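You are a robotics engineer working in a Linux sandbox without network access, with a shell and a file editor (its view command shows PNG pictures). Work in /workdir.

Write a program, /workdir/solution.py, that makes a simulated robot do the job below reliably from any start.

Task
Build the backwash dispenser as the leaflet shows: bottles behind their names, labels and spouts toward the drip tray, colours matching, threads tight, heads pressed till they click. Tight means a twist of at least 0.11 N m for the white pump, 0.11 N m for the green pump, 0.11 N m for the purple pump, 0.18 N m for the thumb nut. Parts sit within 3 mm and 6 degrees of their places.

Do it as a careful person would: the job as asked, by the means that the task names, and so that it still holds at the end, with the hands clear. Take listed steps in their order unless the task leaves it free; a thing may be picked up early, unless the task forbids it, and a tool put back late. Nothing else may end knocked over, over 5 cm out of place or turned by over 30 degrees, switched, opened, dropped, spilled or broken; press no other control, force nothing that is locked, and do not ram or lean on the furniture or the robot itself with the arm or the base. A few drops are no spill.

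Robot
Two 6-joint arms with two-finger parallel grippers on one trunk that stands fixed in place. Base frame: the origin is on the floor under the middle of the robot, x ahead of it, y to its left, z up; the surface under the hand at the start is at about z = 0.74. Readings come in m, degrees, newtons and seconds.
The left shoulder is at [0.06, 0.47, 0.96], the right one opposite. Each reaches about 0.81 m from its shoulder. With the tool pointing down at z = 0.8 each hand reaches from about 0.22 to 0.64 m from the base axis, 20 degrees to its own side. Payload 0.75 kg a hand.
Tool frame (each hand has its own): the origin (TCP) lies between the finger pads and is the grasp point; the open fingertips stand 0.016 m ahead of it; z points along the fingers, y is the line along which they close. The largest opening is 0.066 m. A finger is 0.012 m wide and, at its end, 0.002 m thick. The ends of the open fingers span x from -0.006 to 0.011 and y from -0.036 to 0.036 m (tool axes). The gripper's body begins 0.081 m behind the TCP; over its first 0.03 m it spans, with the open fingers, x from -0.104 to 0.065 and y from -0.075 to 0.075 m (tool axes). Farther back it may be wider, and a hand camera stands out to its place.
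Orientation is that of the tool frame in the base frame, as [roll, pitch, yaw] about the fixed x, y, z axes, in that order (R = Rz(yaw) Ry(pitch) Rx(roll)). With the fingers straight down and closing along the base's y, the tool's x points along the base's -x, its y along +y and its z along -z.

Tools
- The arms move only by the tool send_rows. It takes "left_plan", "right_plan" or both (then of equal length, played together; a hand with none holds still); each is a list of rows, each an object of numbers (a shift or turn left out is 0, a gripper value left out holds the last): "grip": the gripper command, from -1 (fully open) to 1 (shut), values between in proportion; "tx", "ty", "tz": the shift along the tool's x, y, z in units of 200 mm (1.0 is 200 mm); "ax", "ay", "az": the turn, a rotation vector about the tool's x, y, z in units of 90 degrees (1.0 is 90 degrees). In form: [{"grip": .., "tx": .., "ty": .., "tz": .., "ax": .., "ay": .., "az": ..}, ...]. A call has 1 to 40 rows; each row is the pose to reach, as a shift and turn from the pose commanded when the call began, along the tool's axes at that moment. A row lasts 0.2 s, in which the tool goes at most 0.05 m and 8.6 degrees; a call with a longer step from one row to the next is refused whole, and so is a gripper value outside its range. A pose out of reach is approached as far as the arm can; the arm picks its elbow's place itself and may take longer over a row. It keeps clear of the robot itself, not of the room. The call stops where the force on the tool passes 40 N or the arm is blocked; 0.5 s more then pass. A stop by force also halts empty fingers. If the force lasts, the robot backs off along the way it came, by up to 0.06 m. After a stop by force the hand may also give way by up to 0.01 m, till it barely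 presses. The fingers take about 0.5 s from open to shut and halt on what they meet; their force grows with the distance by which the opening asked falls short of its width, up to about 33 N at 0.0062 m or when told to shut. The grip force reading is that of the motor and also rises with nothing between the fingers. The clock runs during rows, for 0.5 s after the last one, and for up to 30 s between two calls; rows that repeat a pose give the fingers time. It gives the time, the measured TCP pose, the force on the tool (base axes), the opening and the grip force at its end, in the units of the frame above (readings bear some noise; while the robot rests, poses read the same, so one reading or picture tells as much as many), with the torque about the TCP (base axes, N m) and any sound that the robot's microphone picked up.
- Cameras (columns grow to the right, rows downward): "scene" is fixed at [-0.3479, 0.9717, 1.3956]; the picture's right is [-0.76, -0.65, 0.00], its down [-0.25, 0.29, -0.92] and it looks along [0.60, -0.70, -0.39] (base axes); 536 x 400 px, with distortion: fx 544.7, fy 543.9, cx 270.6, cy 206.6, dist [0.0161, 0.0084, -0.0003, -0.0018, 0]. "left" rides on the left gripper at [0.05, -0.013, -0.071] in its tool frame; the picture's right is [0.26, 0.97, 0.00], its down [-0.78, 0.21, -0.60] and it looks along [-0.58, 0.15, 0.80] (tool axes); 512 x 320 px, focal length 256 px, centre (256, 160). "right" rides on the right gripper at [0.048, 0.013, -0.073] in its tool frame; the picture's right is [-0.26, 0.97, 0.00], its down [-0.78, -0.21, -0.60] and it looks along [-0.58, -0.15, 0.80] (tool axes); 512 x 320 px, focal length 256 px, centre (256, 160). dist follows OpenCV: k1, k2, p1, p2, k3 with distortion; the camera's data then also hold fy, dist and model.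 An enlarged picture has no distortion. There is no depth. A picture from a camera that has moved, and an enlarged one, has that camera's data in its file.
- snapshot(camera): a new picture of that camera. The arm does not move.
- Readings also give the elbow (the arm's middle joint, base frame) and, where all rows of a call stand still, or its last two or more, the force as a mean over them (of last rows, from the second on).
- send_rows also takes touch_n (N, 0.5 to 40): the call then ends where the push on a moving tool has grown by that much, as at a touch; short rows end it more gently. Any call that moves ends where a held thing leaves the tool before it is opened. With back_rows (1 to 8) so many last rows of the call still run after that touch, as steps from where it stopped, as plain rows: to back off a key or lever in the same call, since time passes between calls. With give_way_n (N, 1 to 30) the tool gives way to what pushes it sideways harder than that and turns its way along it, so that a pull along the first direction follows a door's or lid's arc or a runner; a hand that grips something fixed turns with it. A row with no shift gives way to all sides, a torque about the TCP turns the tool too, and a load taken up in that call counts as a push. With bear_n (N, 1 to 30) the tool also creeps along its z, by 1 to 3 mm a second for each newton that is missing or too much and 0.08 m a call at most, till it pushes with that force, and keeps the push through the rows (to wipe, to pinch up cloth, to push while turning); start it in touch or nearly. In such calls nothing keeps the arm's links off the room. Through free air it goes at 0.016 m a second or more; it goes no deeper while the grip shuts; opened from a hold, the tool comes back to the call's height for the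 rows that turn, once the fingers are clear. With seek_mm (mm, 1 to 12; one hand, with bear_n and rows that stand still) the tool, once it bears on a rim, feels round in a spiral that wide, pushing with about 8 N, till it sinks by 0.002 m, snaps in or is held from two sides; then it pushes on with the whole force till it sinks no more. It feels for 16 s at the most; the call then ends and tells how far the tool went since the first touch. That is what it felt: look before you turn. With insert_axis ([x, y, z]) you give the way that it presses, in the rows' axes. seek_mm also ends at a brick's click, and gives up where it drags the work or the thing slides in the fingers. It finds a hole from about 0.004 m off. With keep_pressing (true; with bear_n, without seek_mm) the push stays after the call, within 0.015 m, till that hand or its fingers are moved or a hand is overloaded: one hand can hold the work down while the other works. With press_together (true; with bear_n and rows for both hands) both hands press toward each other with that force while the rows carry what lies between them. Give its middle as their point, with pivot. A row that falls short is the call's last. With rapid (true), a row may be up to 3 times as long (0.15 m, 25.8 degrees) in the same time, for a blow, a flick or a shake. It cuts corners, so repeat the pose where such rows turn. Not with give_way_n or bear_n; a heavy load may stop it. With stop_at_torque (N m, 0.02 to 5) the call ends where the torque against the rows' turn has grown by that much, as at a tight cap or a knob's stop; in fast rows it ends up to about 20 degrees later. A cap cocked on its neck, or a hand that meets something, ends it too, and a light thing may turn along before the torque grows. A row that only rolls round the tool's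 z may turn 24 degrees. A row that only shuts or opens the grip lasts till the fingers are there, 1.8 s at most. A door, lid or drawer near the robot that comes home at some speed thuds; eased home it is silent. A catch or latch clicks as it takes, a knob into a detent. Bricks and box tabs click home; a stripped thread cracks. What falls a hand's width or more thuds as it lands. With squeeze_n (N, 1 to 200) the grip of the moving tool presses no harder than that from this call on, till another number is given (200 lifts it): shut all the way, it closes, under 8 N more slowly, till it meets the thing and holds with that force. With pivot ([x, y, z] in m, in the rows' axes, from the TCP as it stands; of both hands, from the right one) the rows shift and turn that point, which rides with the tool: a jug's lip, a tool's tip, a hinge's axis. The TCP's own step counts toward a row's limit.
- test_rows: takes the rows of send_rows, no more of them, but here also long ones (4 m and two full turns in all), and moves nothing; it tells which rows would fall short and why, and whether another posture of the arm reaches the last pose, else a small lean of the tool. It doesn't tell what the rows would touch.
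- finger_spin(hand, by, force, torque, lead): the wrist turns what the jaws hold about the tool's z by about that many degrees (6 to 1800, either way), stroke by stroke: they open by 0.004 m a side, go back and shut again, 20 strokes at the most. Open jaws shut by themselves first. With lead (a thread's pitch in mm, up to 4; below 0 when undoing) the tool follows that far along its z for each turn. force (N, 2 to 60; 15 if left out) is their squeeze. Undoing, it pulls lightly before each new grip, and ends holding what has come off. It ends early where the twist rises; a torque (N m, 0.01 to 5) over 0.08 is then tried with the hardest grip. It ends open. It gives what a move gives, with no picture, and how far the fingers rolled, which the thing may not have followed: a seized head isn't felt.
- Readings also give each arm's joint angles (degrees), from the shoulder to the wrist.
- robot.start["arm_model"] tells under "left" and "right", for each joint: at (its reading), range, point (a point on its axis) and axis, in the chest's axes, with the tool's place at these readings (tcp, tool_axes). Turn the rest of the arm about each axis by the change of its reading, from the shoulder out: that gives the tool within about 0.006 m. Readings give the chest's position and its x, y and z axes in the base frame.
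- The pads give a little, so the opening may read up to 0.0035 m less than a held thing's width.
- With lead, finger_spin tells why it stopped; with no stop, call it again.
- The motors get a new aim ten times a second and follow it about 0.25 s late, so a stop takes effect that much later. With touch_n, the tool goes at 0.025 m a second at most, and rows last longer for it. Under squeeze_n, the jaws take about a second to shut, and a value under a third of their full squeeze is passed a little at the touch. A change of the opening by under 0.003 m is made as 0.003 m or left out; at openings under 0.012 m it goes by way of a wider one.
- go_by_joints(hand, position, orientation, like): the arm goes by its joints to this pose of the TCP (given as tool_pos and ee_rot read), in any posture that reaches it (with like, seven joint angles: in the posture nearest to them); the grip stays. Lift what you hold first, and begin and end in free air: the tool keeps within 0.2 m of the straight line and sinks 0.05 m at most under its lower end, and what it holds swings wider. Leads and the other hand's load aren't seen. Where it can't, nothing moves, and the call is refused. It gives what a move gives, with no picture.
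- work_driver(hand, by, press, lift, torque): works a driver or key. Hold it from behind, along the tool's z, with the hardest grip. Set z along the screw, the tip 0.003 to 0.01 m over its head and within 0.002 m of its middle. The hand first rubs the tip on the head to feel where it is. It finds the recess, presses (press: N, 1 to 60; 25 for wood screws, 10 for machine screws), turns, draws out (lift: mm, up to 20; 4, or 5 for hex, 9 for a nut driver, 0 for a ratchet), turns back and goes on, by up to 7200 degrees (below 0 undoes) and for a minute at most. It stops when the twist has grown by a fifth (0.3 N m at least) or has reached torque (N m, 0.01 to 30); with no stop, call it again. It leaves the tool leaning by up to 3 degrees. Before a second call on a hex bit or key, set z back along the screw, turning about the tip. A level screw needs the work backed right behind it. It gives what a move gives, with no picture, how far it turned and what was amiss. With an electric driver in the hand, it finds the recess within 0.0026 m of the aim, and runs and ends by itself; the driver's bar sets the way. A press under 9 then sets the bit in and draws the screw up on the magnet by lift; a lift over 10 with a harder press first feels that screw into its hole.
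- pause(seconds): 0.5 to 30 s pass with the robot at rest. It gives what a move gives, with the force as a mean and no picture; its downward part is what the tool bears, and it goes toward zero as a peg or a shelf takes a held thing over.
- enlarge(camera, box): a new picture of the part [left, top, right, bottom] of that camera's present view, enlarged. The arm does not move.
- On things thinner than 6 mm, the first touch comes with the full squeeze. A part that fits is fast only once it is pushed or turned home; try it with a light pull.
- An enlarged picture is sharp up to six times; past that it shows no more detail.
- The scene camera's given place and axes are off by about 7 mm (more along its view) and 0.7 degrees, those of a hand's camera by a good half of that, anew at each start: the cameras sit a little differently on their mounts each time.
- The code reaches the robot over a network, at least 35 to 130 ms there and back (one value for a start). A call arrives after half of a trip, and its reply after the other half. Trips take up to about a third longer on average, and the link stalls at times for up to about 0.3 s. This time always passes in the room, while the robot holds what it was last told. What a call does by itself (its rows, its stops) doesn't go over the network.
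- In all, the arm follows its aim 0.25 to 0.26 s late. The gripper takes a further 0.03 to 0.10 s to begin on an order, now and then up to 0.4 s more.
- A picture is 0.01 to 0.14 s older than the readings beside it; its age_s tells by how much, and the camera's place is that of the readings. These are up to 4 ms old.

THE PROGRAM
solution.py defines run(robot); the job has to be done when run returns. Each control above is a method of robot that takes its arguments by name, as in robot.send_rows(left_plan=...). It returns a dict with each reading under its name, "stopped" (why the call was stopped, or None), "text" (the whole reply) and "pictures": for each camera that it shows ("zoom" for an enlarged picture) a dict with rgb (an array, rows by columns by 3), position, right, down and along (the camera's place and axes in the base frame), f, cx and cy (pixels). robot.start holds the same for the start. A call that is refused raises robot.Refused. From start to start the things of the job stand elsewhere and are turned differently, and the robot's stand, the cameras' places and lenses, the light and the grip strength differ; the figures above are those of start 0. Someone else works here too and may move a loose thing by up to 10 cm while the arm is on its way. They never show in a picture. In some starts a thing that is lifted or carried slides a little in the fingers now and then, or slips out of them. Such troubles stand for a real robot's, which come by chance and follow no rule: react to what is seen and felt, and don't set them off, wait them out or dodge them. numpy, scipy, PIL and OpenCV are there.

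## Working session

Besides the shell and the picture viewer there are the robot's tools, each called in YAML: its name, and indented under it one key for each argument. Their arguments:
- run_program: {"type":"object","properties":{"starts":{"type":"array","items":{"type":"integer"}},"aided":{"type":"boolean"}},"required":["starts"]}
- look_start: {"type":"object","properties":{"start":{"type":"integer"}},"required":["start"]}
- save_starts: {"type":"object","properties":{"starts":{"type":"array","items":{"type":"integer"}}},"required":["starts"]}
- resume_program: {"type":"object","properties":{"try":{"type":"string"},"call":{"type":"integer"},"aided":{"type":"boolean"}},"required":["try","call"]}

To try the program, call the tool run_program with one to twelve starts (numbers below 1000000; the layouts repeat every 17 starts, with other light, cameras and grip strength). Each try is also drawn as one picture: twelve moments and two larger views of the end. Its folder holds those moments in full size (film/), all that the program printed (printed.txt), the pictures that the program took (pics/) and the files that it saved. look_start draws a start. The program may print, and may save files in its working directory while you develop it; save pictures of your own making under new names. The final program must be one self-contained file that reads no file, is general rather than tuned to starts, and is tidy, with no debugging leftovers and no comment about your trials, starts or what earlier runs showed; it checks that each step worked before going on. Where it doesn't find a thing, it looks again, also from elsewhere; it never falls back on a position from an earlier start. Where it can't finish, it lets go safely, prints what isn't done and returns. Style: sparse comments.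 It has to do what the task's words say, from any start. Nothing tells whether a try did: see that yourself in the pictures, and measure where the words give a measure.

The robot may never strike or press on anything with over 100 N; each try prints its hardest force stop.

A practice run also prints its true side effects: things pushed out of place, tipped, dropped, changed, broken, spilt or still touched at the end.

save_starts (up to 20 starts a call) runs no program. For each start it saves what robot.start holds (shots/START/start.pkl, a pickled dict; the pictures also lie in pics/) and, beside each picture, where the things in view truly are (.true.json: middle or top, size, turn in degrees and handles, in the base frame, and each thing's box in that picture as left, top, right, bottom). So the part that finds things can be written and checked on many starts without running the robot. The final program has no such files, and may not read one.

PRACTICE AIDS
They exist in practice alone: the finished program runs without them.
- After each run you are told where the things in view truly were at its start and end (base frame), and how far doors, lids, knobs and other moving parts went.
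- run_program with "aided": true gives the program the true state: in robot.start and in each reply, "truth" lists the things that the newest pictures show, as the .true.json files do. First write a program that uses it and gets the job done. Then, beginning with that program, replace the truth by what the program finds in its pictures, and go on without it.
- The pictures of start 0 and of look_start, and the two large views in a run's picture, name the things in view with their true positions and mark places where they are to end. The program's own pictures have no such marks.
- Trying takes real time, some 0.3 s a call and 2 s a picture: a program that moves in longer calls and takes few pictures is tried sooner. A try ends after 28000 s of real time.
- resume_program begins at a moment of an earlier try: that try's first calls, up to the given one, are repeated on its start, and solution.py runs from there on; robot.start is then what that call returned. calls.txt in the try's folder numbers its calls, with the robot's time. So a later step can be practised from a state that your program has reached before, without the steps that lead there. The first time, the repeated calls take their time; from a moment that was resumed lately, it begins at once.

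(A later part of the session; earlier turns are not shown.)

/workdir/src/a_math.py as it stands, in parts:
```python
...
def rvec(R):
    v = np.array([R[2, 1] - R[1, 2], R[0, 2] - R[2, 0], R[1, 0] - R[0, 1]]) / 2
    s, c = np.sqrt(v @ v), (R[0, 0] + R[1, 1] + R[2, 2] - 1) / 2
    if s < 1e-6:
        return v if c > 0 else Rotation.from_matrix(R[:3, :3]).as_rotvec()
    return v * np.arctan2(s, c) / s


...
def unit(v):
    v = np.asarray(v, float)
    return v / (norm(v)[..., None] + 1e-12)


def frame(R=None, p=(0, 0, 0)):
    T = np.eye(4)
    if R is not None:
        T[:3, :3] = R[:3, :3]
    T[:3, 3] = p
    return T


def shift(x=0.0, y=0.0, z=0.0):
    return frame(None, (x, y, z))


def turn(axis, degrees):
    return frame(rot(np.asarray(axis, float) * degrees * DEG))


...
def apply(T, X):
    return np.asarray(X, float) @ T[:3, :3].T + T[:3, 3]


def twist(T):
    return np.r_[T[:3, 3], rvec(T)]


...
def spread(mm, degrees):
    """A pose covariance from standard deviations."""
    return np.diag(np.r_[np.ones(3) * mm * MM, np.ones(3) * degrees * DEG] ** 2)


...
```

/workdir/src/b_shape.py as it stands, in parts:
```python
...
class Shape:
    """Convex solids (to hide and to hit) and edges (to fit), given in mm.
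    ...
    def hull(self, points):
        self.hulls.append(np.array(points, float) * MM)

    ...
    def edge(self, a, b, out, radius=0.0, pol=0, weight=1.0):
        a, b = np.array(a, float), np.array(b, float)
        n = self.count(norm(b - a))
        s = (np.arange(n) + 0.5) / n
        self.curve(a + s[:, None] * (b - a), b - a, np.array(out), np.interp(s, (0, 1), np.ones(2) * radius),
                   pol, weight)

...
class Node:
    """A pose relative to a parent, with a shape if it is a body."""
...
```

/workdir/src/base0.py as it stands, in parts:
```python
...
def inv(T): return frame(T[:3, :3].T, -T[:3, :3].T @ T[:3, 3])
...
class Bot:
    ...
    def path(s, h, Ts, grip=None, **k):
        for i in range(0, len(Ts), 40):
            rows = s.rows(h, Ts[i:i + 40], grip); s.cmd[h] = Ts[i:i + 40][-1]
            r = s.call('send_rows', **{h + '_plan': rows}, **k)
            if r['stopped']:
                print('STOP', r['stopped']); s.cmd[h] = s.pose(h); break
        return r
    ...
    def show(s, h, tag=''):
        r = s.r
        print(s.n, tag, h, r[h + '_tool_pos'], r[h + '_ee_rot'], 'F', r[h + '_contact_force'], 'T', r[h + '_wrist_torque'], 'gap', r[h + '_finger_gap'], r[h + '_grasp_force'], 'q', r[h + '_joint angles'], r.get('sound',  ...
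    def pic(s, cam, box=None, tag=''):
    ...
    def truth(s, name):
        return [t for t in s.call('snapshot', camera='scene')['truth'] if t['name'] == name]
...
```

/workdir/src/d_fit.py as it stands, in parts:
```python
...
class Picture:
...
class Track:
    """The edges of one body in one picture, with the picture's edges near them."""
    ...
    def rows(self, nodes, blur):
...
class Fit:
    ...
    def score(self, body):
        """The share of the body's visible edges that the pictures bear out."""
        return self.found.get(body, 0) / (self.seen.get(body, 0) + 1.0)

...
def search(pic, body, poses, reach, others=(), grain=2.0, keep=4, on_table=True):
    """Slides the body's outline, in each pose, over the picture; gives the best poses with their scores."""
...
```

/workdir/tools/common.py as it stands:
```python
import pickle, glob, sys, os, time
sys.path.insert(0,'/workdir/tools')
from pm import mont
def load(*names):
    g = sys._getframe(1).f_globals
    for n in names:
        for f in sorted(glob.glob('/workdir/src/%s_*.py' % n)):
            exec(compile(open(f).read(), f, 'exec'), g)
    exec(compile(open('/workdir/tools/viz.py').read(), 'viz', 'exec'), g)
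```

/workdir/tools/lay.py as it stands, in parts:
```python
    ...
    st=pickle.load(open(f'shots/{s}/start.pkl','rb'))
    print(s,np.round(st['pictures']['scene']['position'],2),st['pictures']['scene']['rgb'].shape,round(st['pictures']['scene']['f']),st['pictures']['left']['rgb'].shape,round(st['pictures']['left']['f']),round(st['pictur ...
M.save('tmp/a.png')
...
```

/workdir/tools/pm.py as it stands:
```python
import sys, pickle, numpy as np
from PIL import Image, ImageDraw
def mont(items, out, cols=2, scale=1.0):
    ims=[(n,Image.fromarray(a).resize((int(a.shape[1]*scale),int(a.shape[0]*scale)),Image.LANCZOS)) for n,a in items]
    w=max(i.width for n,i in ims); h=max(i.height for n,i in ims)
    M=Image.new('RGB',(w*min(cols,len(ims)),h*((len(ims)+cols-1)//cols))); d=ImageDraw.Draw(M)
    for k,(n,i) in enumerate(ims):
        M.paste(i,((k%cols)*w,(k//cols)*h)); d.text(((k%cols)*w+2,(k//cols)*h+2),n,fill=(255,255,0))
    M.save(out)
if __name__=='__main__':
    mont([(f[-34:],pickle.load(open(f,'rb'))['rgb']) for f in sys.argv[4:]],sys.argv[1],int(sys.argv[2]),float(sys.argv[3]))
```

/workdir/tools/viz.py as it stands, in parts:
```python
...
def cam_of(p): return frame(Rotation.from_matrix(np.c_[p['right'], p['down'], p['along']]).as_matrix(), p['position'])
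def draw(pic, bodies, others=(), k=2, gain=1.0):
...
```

View /workdir/tmp/a.png

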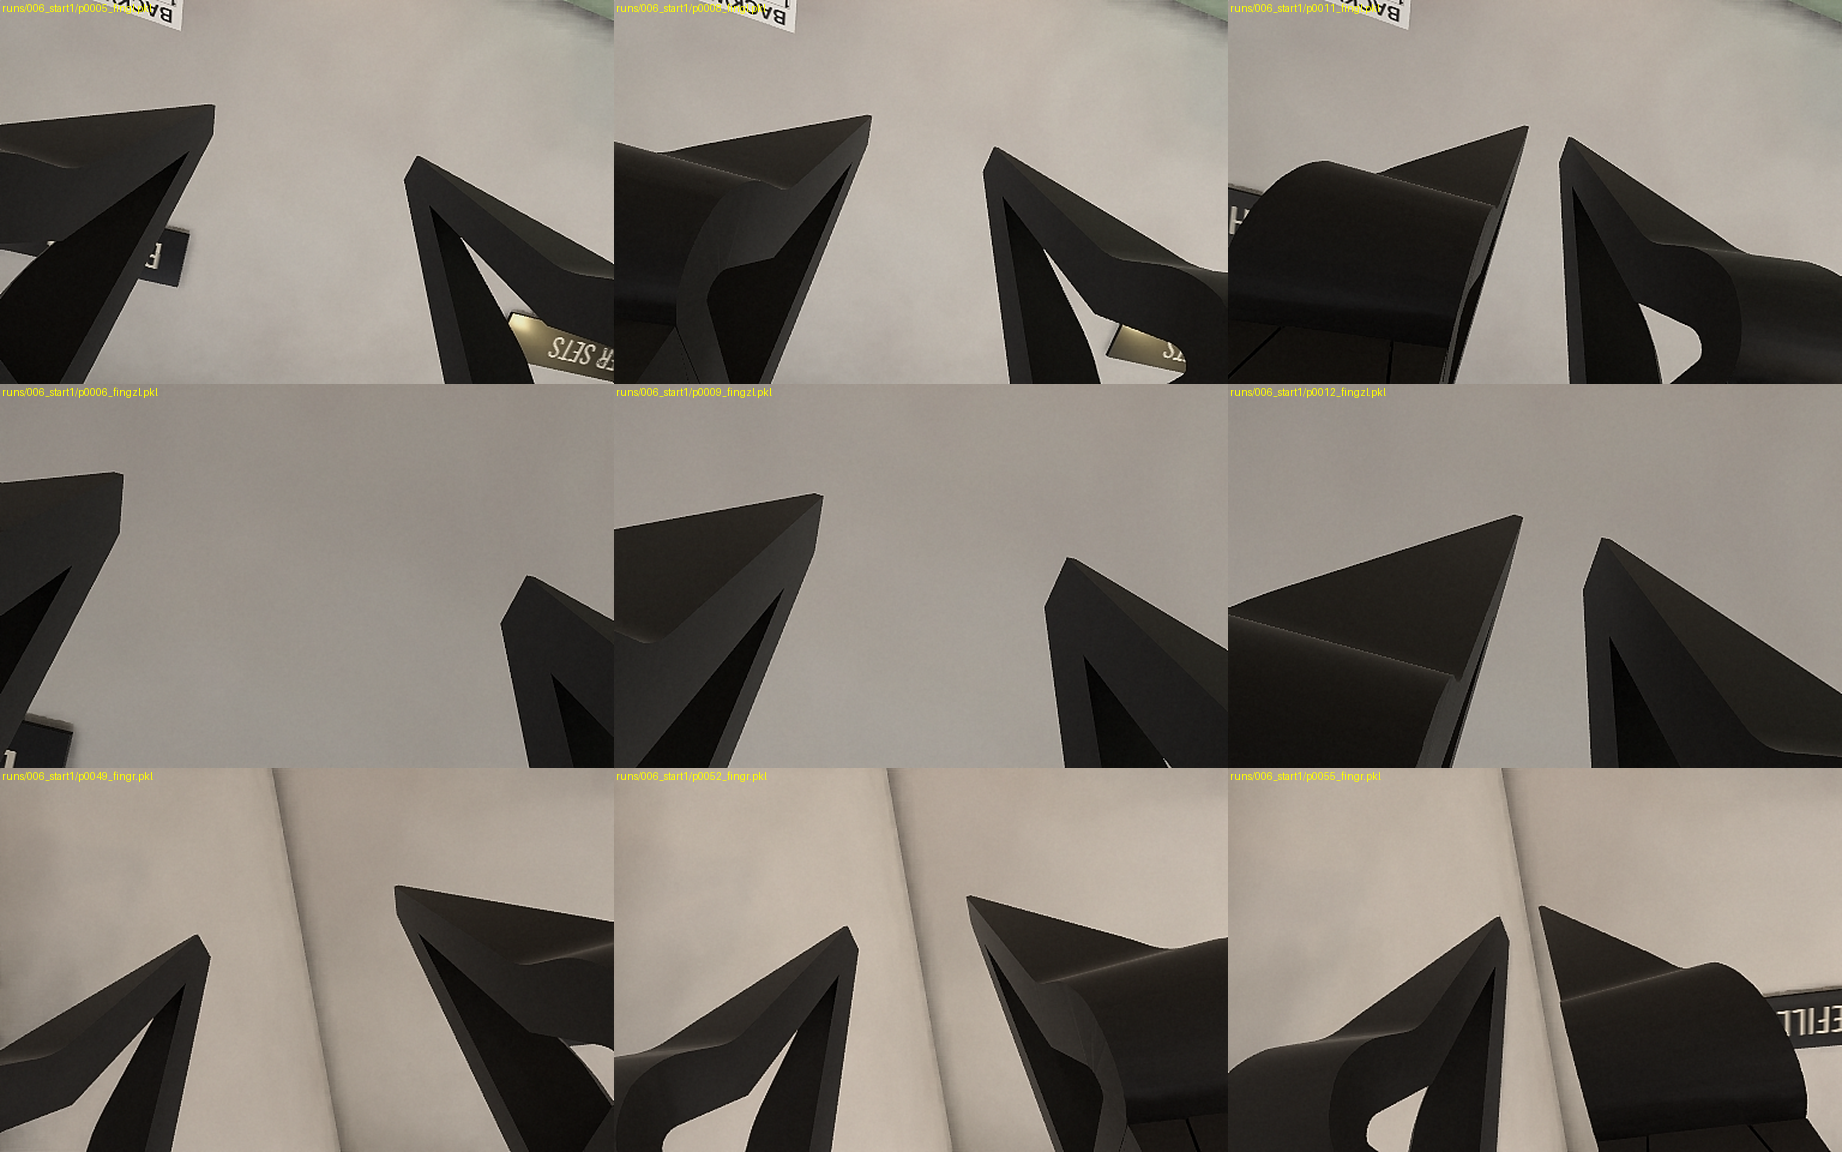

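```bash
cd /workdir
cat > tools/shapefit.py <<'EOF'
class PShape(Shape):
    counts = None
    def __init__(s, counts=None):
        super().__init__(); s.given = None if counts is None else list(counts); s.counts = []
    def count(s, length):
        n = s.given.pop(0) if s.given is not None else super().count(length)
        s.counts.append(n); return n
    def done(s):
        super().done(); s.edges[:, 13] = np.arange(len(s.edges)); return s
def shapefit(build, P, fixed, jobs, rounds=(3, 2, 1.5, 1.5), sig=1.5):
    """jobs: (pics, bodies, free, priors, others, mine)"""
    keys = [k for k in P if k not in fixed]; P0 = dict(P)
    for reach in rounds:
        s = PShape(); build(s, **P); s.done()
        D = []
        for k in keys:
            t = PShape(s.counts); build(t, **{**P, k: P[k] + 0.01}); E = np.vstack(t.rows)
            D.append(np.c_[E[:, :3] - s.edges[:, :3], np.abs(E[:, 9]) - np.abs(s.edges[:, 9])] / 0.01)
        D = np.array(D); HH = np.eye(len(keys)) / sig ** 2; bb = np.array([P0[k] - P[k] for k in keys]) / sig ** 2; sc = []
        for pics, bodies, free, priors, others, mine in jobs:
            for b in mine: b.shape = s
            F = Fit(pics, bodies, free, others, reach, priors); n = 6 * len(free)
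            sc += [F.score(b) for b in mine if F.seen.get(b, 0) > 3]
            H = np.zeros((n + len(keys),) * 2); b = np.zeros(n + len(keys))
            for i, node in enumerate(free):
                H[6*i:6*i+6, 6*i:6*i+6] = np.linalg.inv(free[node]); b[6*i:6*i+6] = H[6*i:6*i+6, 6*i:6*i+6] @ twist(inv(node.rel) @ priors[node])
            for pic in pics:
              for body in bodies:
                t = Track(pic, body, list(others) + list(bodies), reach)
                if not len(t.local): continue
                blur = max(0.25, (reach - 1) / 2)
                J, miss, w = t.rows(F.nodes + [t.body], blur); w = w * max(1, blur / 0.4) ** 2
                g = J[:, n:n + 3]; K = np.zeros((len(J), len(keys)))
                if t.body in mine:
                    side = unit(t.local - s.edges[t.curve, :3])
                    K = ((D[:, t.curve, :3] + D[:, t.curve, 3:] * side) * g).sum(2).T
                J = np.c_[J[:, :n], K]; H += J.T @ (J * w[:, None]); b += J.T @ (w * miss)
            G = H[n:, :n] @ np.linalg.inv(H[:n, :n]); HH += H[n:, n:] - G @ H[:n, n:]; bb += b[n:] - G @ b[:n]
        d = np.linalg.solve(HH, bb)
        for k, v in zip(keys, d): P[k] += v
    sd = np.sqrt(np.diag(np.linalg.inv(HH)))
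    print(build.__name__, 'n', len(sc), 'score', np.percentile(sc, [0, 10, 50, 90]), ', '.join('%s=%.2f(%.2f)' % (k, P[k], e) for k, e in zip(keys, sd)))
    return P
EOF
cat > tmp/m2.py <<'EOF'
import sys; sys.path.insert(0,'tools')
from common import *; load('a','b','d'); exec(open('tools/shapefit.py').read())
def finger(s, a, b, d0, d1, t0, t1, zt):
    pts=[(k*a,d0+t,zt) for k in(1,-1) for t in(0,t0)]+[(k*b,d1+t,-40) for k in(1,-1) for t in(0,t1)]
    s.hull(pts)
    s.hull([(k*b,d1+t,-42) for k in(1,-1) for t in(0,t1)]+[(k*30.5,d1+t,z) for k in(1,-1) for t in(0,t1+3) for z in(-49,-58)])
    s.edge((-a,d0,zt),(a,d0,zt),(0,-1,1),pol=1,weight=2)
    s.edge((-a,d0,zt),(-b,d1,-40),(-1,-1,0),pol=1); s.edge((a,d0,zt),(b,d1,-40),(1,-1,0),pol=1,weight=.3)
    s.edge((a,d0+t0,zt),(b,d1+t1,-40),(1,1,0),pol=1)
P=dict(a=5.5,b=23,d0=0,d1=4,t0=1.2,t1=16,zt=16)
s=PShape(); finger(s,**P); s.done()
jobs=[];out=[]
for d in sorted(glob.glob('runs/006*')):
  for h in ('left','right'):
    hand=Node(np.eye(4)); cam=None; pics=[]
    for f in sorted(glob.glob(d+'/p*_fing%s.pkl'%h[0])+glob.glob(d+'/p*_fingz%s.pkl'%h[0])):
        p=pickle.load(open(f,'rb')); r=p['read']
        if cam is None:
            cam=Node(inv(frame(Rotation.from_euler('xyz',r[h+'_ee_rot'],degrees=True).as_matrix(),r[h+'_tool_pos']))@cam_of(p)); HC=cam.rel.copy()
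        pics.append((Picture(p,cam),r[h+'_finger_gap']))
    A=Node(np.eye(4),None,s); B=Node(turn(EZ,180),None,s)
    pp=[]
    for p,g in pics:
        import copy
        for body,sg in((A,1),(B,-1)):
            q=copy.copy(p); q.camera=Node(np.eye(4),cam); q.off=(g,sg); pp.append(q)
    # coarse
    p,g=pics[0]; u=Shape()
    for T in (shift(y=g/2),shift(y=-g/2)@turn(EZ,180)):
        u.hulls+=[apply(T,x) for x in s.hulls]; E=s.edges.copy(); E[:,:3]=apply(T,E[:,:3]); E[:,3:6]=E[:,3:6]@T[:3,:3].T; E[:,6:9]=E[:,6:9]@T[:3,:3].T; u.rows.append(E)
    U=Node(np.eye(4),None,u.done()); c=search(p,U,[shift(z=z*MM) for z in(-6,-3,0,3,6)],12,on_table=False); cam.rel=inv(c[0][1])@cam.rel
    for r in (8,5,3): Fit([p],[U],{cam:spread(3,.4)},reach=r,priors={cam:HC})
    for i in (0,2,4):
        g=pics[i][1]; c2=Node(cam.rel.copy()); bs=[Node(shift(y=g/2),None,s),Node(shift(y=-g/2)@turn(EZ,180),None,s)]
        for k in(i,i+1): pics[k][0].camera=c2
        jobs.append(([pics[i][0],pics[i+1][0]],bs,{c2:spread(2.5,.3)},{c2:HC},[],bs))
shapefit(finger,P,['zt'],jobs,(5,4,3,3,2,2,1.5,1.5),sig=4)
for j in range(0,len(jobs),3):
    print(*[np.r_[(c.rel[:3,3]-T[:3,3])*1000,rvec(c.rel[:3,:3]@T[:3,:3].T)/DEG].round(1) for jj in jobs[j:j+3] for c,T in jj[3].items()])
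mont([('',draw(j[0][0],j[1],k=1)) for j in jobs[:6]],'tmp/a.png',3)
EOF
python3 tmp/m2.py; python3 - <<'EOF'
import pickle,glob
for d in glob.glob('/workdir/runs/006*'):
    for n,name,r,c in pickle.load(open(d+'/log.pkl','rb')):
        if r['stopped']: print(d,n,r['right_tool_pos'],r['right_ee_rot'],r['right_contact_force'])
EOF
```

```text
finger n 92 score [0.1  0.67 0.9  0.94] a=5.23(0.04), b=21.94(0.06), d0=0.19(0.04), d1=4.80(0.06), t0=1.19(0.17), t1=7.19(0.15)
[-7.2  0.4 -3.1  0.4 -0.4 -0.6] [-6.1  0.7 -2.6  0.4 -0.9 -0.2] [-5.7  0.4 -4.   0.2 -0.7 -0. ]
[-2.8 -0.2  3.  -0.1  0.2  0.2] [-3.7 -0.6  1.6 -0.4  0.9  0.1] [-3.4 -0.8 -0.4 -0.8  0.2  0.3]
[-1.6 -2.1 -0.5  0.6 -0.8 -0.2] [-1.5 -2.  -0.7  0.6 -0.8 -0.2] [-1.3 -2.4 -2.8  0.4 -0.4 -0.1]
[ 0.6  4.  -1.6 -0.2  0.3  0.2] [-0.2  3.5 -2.7 -0.5  0.7  0.2] [-1.9  2.3  2.5 -0.3  0.1  0.1]
[-5.  -1.4  1.4  0.4 -0.6 -0.1] [-4.9 -0.5  1.   0.3 -0.7 -0.1] [-7.7  1.6  6.5 -0.1 -0.5  0.2]
[-5.8  5.3  3.2 -0.  -0.7  0.1] [-6.8  5.1  2.  -0.4 -0.1  0.2] [-6.1  5.8 -0.5 -0.2  0.1 -0. ]
[-0.   2.3 -2.  -0.1 -0.7 -0.1] [-0.3  2.3 -2.5 -0.1 -0.5  0. ] [-1.3  2.1 -3.1 -0.3  0.1  0.1]
[ 4.6  2.2 -5.4  0.2  0.7 -0.1] [ 4.2  1.9 -6.4 -0.2  0.8 -0. ] [ 2.4  1.  -3.1 -0.3  0.2  0.2]
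[-6.8 -2.8 -3.3  0.7 -0.3 -0.8] [-5.7 -2.4 -2.8  0.6 -0.5 -0.2] [-4.5 -2.9 -2.9  0.3 -1.1  0. ]
[-1.   2.4 -0.3  0.   0.2 -0. ] [-1.8  2.1 -1.8 -0.3  0.8  0. ] [-0.9  1.9 -1.6 -0.3  0.  -0. ]
[-3.  -3.2 -1.4  0.2 -0.5  0.1] [-2.7 -3.3 -1.2  0.2 -0.7  0.1] [-2.7 -3.8 -2.6 -0.  -0.4  0.2]
[-3.5 -3.1  2.1  0.  -0.3  0. ] [-4.4 -3.4  1.  -0.1  0.3 -0. ] [-4.4 -3.5 -1.7 -0.5  0.3  0.3]
[-0.2  0.3 -1.   0.1 -0.8  0.1] [-0.5  0.2 -1.9  0.1 -0.5  0. ] [-1.1  0.1 -3.  -0.   0.   0.1]
[-5.1  0.  -3.8 -0.1 -0.9  0.1] [-5.9 -0.1 -4.9 -0.2 -0.3  0.1] [-6.7  0.3 -5.7 -0.   0.2  0.1]
[-9.2  2.4  5.8  0.4 -0.6 -0.6] [-8.5  2.6  5.6  0.5 -0.7 -0.2] [-7.   2.1  2.2  0.3 -0.8 -0.1]
[-3.9 -4.1 -2.5  0.1 -0.7 -0.1] [-4.7 -4.2 -3.5  0.  -0.2 -0.1] [-4.9 -4.  -6.7 -0.2  0.2  0.2]
/workdir/runs/006_start1 2 [0.2811, -0.5279, 1.0919] [175.8, 1.9, -166.6] [-1.1, 0.7, -1.0]
/workdir/runs/006_start1 90 [0.2896, -0.5316, 1.0972] [178.4, 3.9, -155.6] [-0.7, 0.2, -1.0]
```

View /workdir/tmp/a.png

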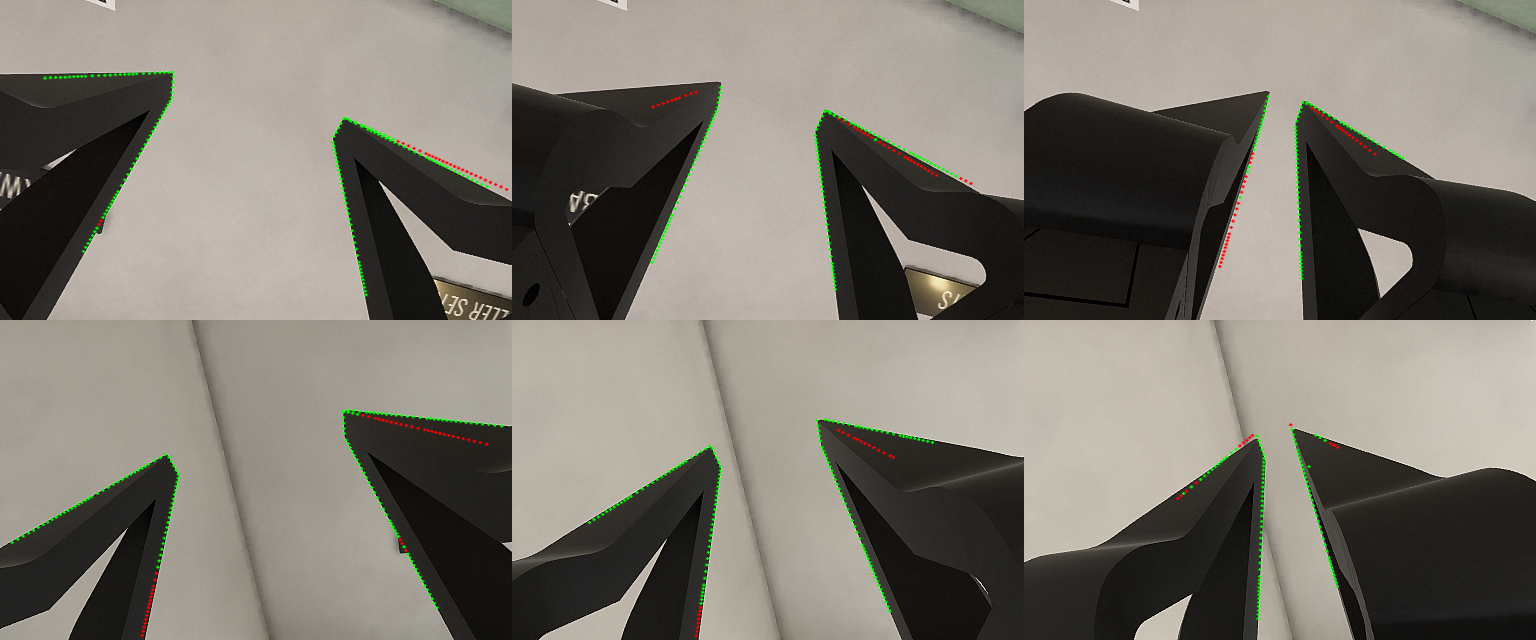

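```bash
cd /workdir
python3 - <<'EOF'
s=open('/workdir/tmp/m2.py').read()
i=s.index('def finger'); j=s.index('s=PShape()')
s=s[:i]+'''def finger(s, a1,a2, b1,b2, d0, d1, t0, t1, zt):
    s.hull([(x,d0+t,zt) for x in(a1,a2) for t in(0,t0)]+[(x,d1+t,-40) for x in(b1,b2) for t in(0,t1)])
    s.hull([(x,d1+t,-40) for x in(b1,b2) for t in(0,t1)]+[(x,d1+t,z) for x in(-30,31) for t in(0,t1+3) for z in(-48,-58)])
    s.edge((a1,d0,zt),(a2,d0,zt),(0,-1,1),pol=1,weight=2)
    s.edge((a1,d0,zt),(b1,d1,-40),(-1,-1,0),pol=1)
    s.edge((a2,d0+t0,zt),(b2,d1+t1,-40),(1,1,0),pol=1)
P=dict(a1=-3,a2=8,b1=-21,b2=23,d0=0,d1=4.8,t0=1.2,t1=16,zt=16)
_o=outline
def outline(pic,body,others=(),*a):
    if not hasattr(pic,'only'): return _o(pic,body,others,*a)
    r=_o(pic,body,pic.only,*a)
    return r if body in pic.only else tuple(x[:0] for x in r)
MIR=np.diag([1.,-1,1,1])
'''+s[j:]
s=s.replace('turn(EZ,180)','MIR')
i=s.index('    for i in (0,2,4)')
s=s[:i]+'''    al=[]
    for i in (0,2,4):
        g=pics[i][1]; bs=[Node(shift(y=g/2),None,s),Node(shift(y=-g/2)@MIR,None,s)]; al+=bs
        for k in(i,i+1): pics[k][0].only=bs
    jobs.append(([p for p,g in pics],al,{cam:spread(2.5,.3)},{cam:HC},[],al))
shapefit(finger,P,[],jobs,(5,4,3,3,2,2,1.5,1.5),sig=4)
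D=np.array([np.r_[(c.rel[:3,3]-T[:3,3])*1000,rvec(c.rel[:3,:3]@T[:3,:3].T)/DEG] for jj in jobs for c,T in jj[3].items()]); print(D.mean(0),D.std(0)); print(D[:6])
mont([('',draw(p,p.only,k=1)) for j in jobs[:2] for p in j[0][::2]],'tmp/a.png',3)
'''
open('/workdir/tmp/m2.py','w').write(s)
EOF
python3 tmp/m2.py
```

```text
finger n 96 score [0.9  0.94 0.96 0.97] a1=-0.71(0.61), a2=9.12(0.61), b1=-20.85(0.65), b2=20.28(0.62), d0=-0.06(0.03), d1=5.62(0.09), t0=2.09(0.18), t1=20.84(0.31), zt=15.61(0.63)
[-0.02  0.35 -0.02  0.06  0.    0.01] [4.03 2.76 3.63 0.26 0.21 0.19]
[[-3.87  0.96 -3.15  0.4   0.06  0.04]
 [ 0.97 -0.3   3.06 -0.17  0.47  0.23]
 [ 1.24 -1.78 -0.8   0.54 -0.16  0.08]
 [ 5.35  3.99 -0.73 -0.08 -0.17  0.19]
 [-6.09  2.02  8.99 -0.1   0.2   0.02]
 [-2.81  5.73  3.36  0.27 -0.15  0.1 ]]
```

View /workdir/tmp/a.png

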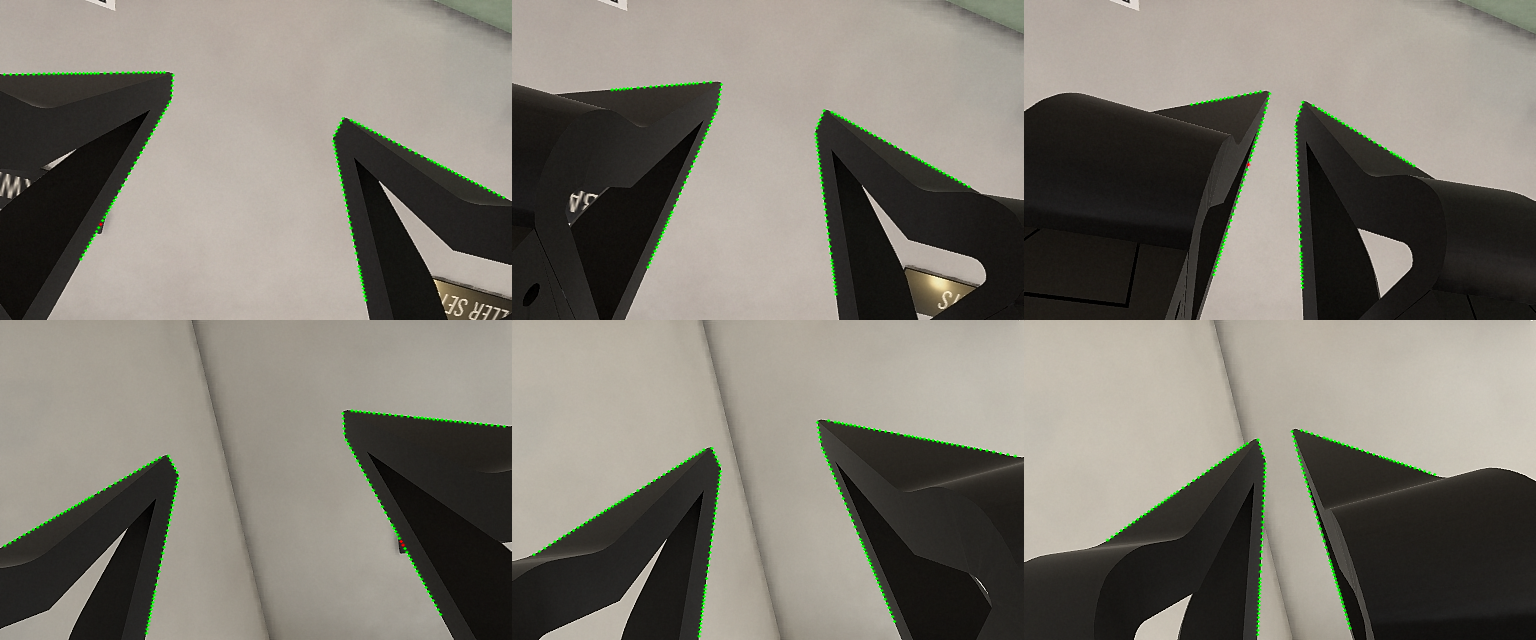

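```bash
cd /workdir && ls -la . src tools exp tmp runs && wc -l src/* tools/*.py
```

```text
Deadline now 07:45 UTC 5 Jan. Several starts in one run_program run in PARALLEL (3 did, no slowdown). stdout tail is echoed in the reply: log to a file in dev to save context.
runs/005_start{2,5,9}/p*.pkl = close-up pictures (dict rgb,position,right,down,along,f,cx,cy,truth,read) for measuring geometry. src/base0.py = throw-away experiment lib (fk/ik verified).
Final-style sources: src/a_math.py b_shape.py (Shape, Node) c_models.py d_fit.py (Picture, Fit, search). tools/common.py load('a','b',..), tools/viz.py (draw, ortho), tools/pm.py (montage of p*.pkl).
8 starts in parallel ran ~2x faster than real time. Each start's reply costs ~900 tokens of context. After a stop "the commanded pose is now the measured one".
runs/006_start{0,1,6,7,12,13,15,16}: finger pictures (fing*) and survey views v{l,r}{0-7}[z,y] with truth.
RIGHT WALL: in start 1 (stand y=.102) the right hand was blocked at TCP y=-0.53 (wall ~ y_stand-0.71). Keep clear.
.:
total 52
drwxr-xr-x 10 agent agent 4096 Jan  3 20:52 .
drwxr-xr-x 22 root  root  4096 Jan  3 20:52 ..
drwxr-xr-x  2 agent agent 4096 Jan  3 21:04 exp
drwxr-xr-x  2 agent agent 4096 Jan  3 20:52 pics
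drwxr-xr-x 16 agent agent 4096 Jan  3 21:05 runs
drwxr-xr-x 19 agent agent 4096 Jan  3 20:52 shots
-rw-r--r--  1 agent agent 6928 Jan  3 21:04 solution.py
drwxr-xr-x  2 agent agent 4096 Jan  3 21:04 src
drwxr-xr-x  3 agent agent 4096 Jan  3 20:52 start0
drwxr-xr-x  2 agent agent 4096 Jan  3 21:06 tmp
drwxr-xr-x  2 agent agent 4096 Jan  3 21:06 tools

exp:
total 20
drwxr-xr-x  2 agent agent 4096 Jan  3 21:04 .
drwxr-xr-x 10 agent agent 4096 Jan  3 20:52 ..
-rw-r--r--  1 agent agent  894 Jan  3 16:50 e1.py
-rw-r--r--  1 agent agent 2761 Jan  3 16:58 e2.py
-rw-r--r--  1 agent agent 1205 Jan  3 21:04 e3.py

runs:
total 64
drwxr-xr-x 16 agent agent 4096 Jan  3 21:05 .
drwxr-xr-x 10 agent agent 4096 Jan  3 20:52 ..
drwxr-xr-x  3 agent agent 4096 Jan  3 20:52 002_start0
drwxr-xr-x  2 agent agent 4096 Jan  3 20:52 003_start0
drwxr-xr-x  2 agent agent 4096 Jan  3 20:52 004_start2
drwxr-xr-x  2 agent agent 4096 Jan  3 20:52 005_start2
drwxr-xr-x  2 agent agent 4096 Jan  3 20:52 005_start5
drwxr-xr-x  2 agent agent 4096 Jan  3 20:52 005_start9
drwxr-xr-x  4 agent agent 4096 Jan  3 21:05 006_start0
drwxr-xr-x  4 agent agent 4096 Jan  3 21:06 006_start1
drwxr-xr-x  4 agent agent 4096 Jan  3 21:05 006_start12
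drwxr-xr-x  4 agent agent 4096 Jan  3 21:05 006_start13
drwxr-xr-x  4 agent agent 4096 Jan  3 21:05 006_start15
drwxr-xr-x  4 agent agent 4096 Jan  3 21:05 006_start16
drwxr-xr-x  4 agent agent 4096 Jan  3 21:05 006_start6
drwxr-xr-x  4 agent agent 4096 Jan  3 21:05 006_start7

src:
total 40
drwxr-xr-x  2 agent agent  4096 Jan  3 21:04 .
drwxr-xr-x 10 agent agent  4096 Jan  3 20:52 ..
-rw-r--r--  1 agent agent  2508 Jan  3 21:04 a_math.py
-rw-r--r--  1 agent agent  5340 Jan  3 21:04 b_shape.py
-rw-r--r--  1 agent agent  5723 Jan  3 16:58 base0.py
-rw-r--r--  1 agent agent 10951 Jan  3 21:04 d_fit.py

tmp:
total 6548
drwxr-xr-x  2 agent agent    4096 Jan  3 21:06 .
drwxr-xr-x 10 agent agent    4096 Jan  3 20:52 ..
-rw-r--r--  1 agent agent 1105458 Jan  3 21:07 a.png
-rw-r--r--  1 agent agent 1002949 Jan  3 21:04 b.png
-rw-r--r--  1 agent agent 1967184 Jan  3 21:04 c.png
-rw-r--r--  1 agent agent     927 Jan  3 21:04 m1.py
-rw-r--r--  1 agent agent    2624 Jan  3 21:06 m2.py
-rw-r--r--  1 agent agent 1002153 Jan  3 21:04 o1.png
-rw-r--r--  1 agent agent  793301 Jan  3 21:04 o2.png
-rw-r--r--  1 agent agent  810897 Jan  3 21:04 o4.png

tools:
total 32
drwxr-xr-x  2 agent agent 4096 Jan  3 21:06 .
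drwxr-xr-x 10 agent agent 4096 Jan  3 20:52 ..
-rw-r--r--  1 agent agent  358 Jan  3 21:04 common.py
-rw-r--r--  1 agent agent 2117 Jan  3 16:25 lay.py
-rw-r--r--  1 agent agent  669 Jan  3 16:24 mont.py
-rw-r--r--  1 agent agent  687 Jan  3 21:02 pm.py
-rw-r--r--  1 agent agent 2607 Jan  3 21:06 shapefit.py
-rw-r--r--  1 agent agent 1573 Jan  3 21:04 viz.py
  116 src/a_math.py
  132 src/b_shape.py
  101 src/base0.py
  227 src/d_fit.py
    9 tools/common.py
   32 tools/lay.py
   15 tools/mont.py
   11 tools/pm.py
   43 tools/shapefit.py
   22 tools/viz.py
  708 total
```

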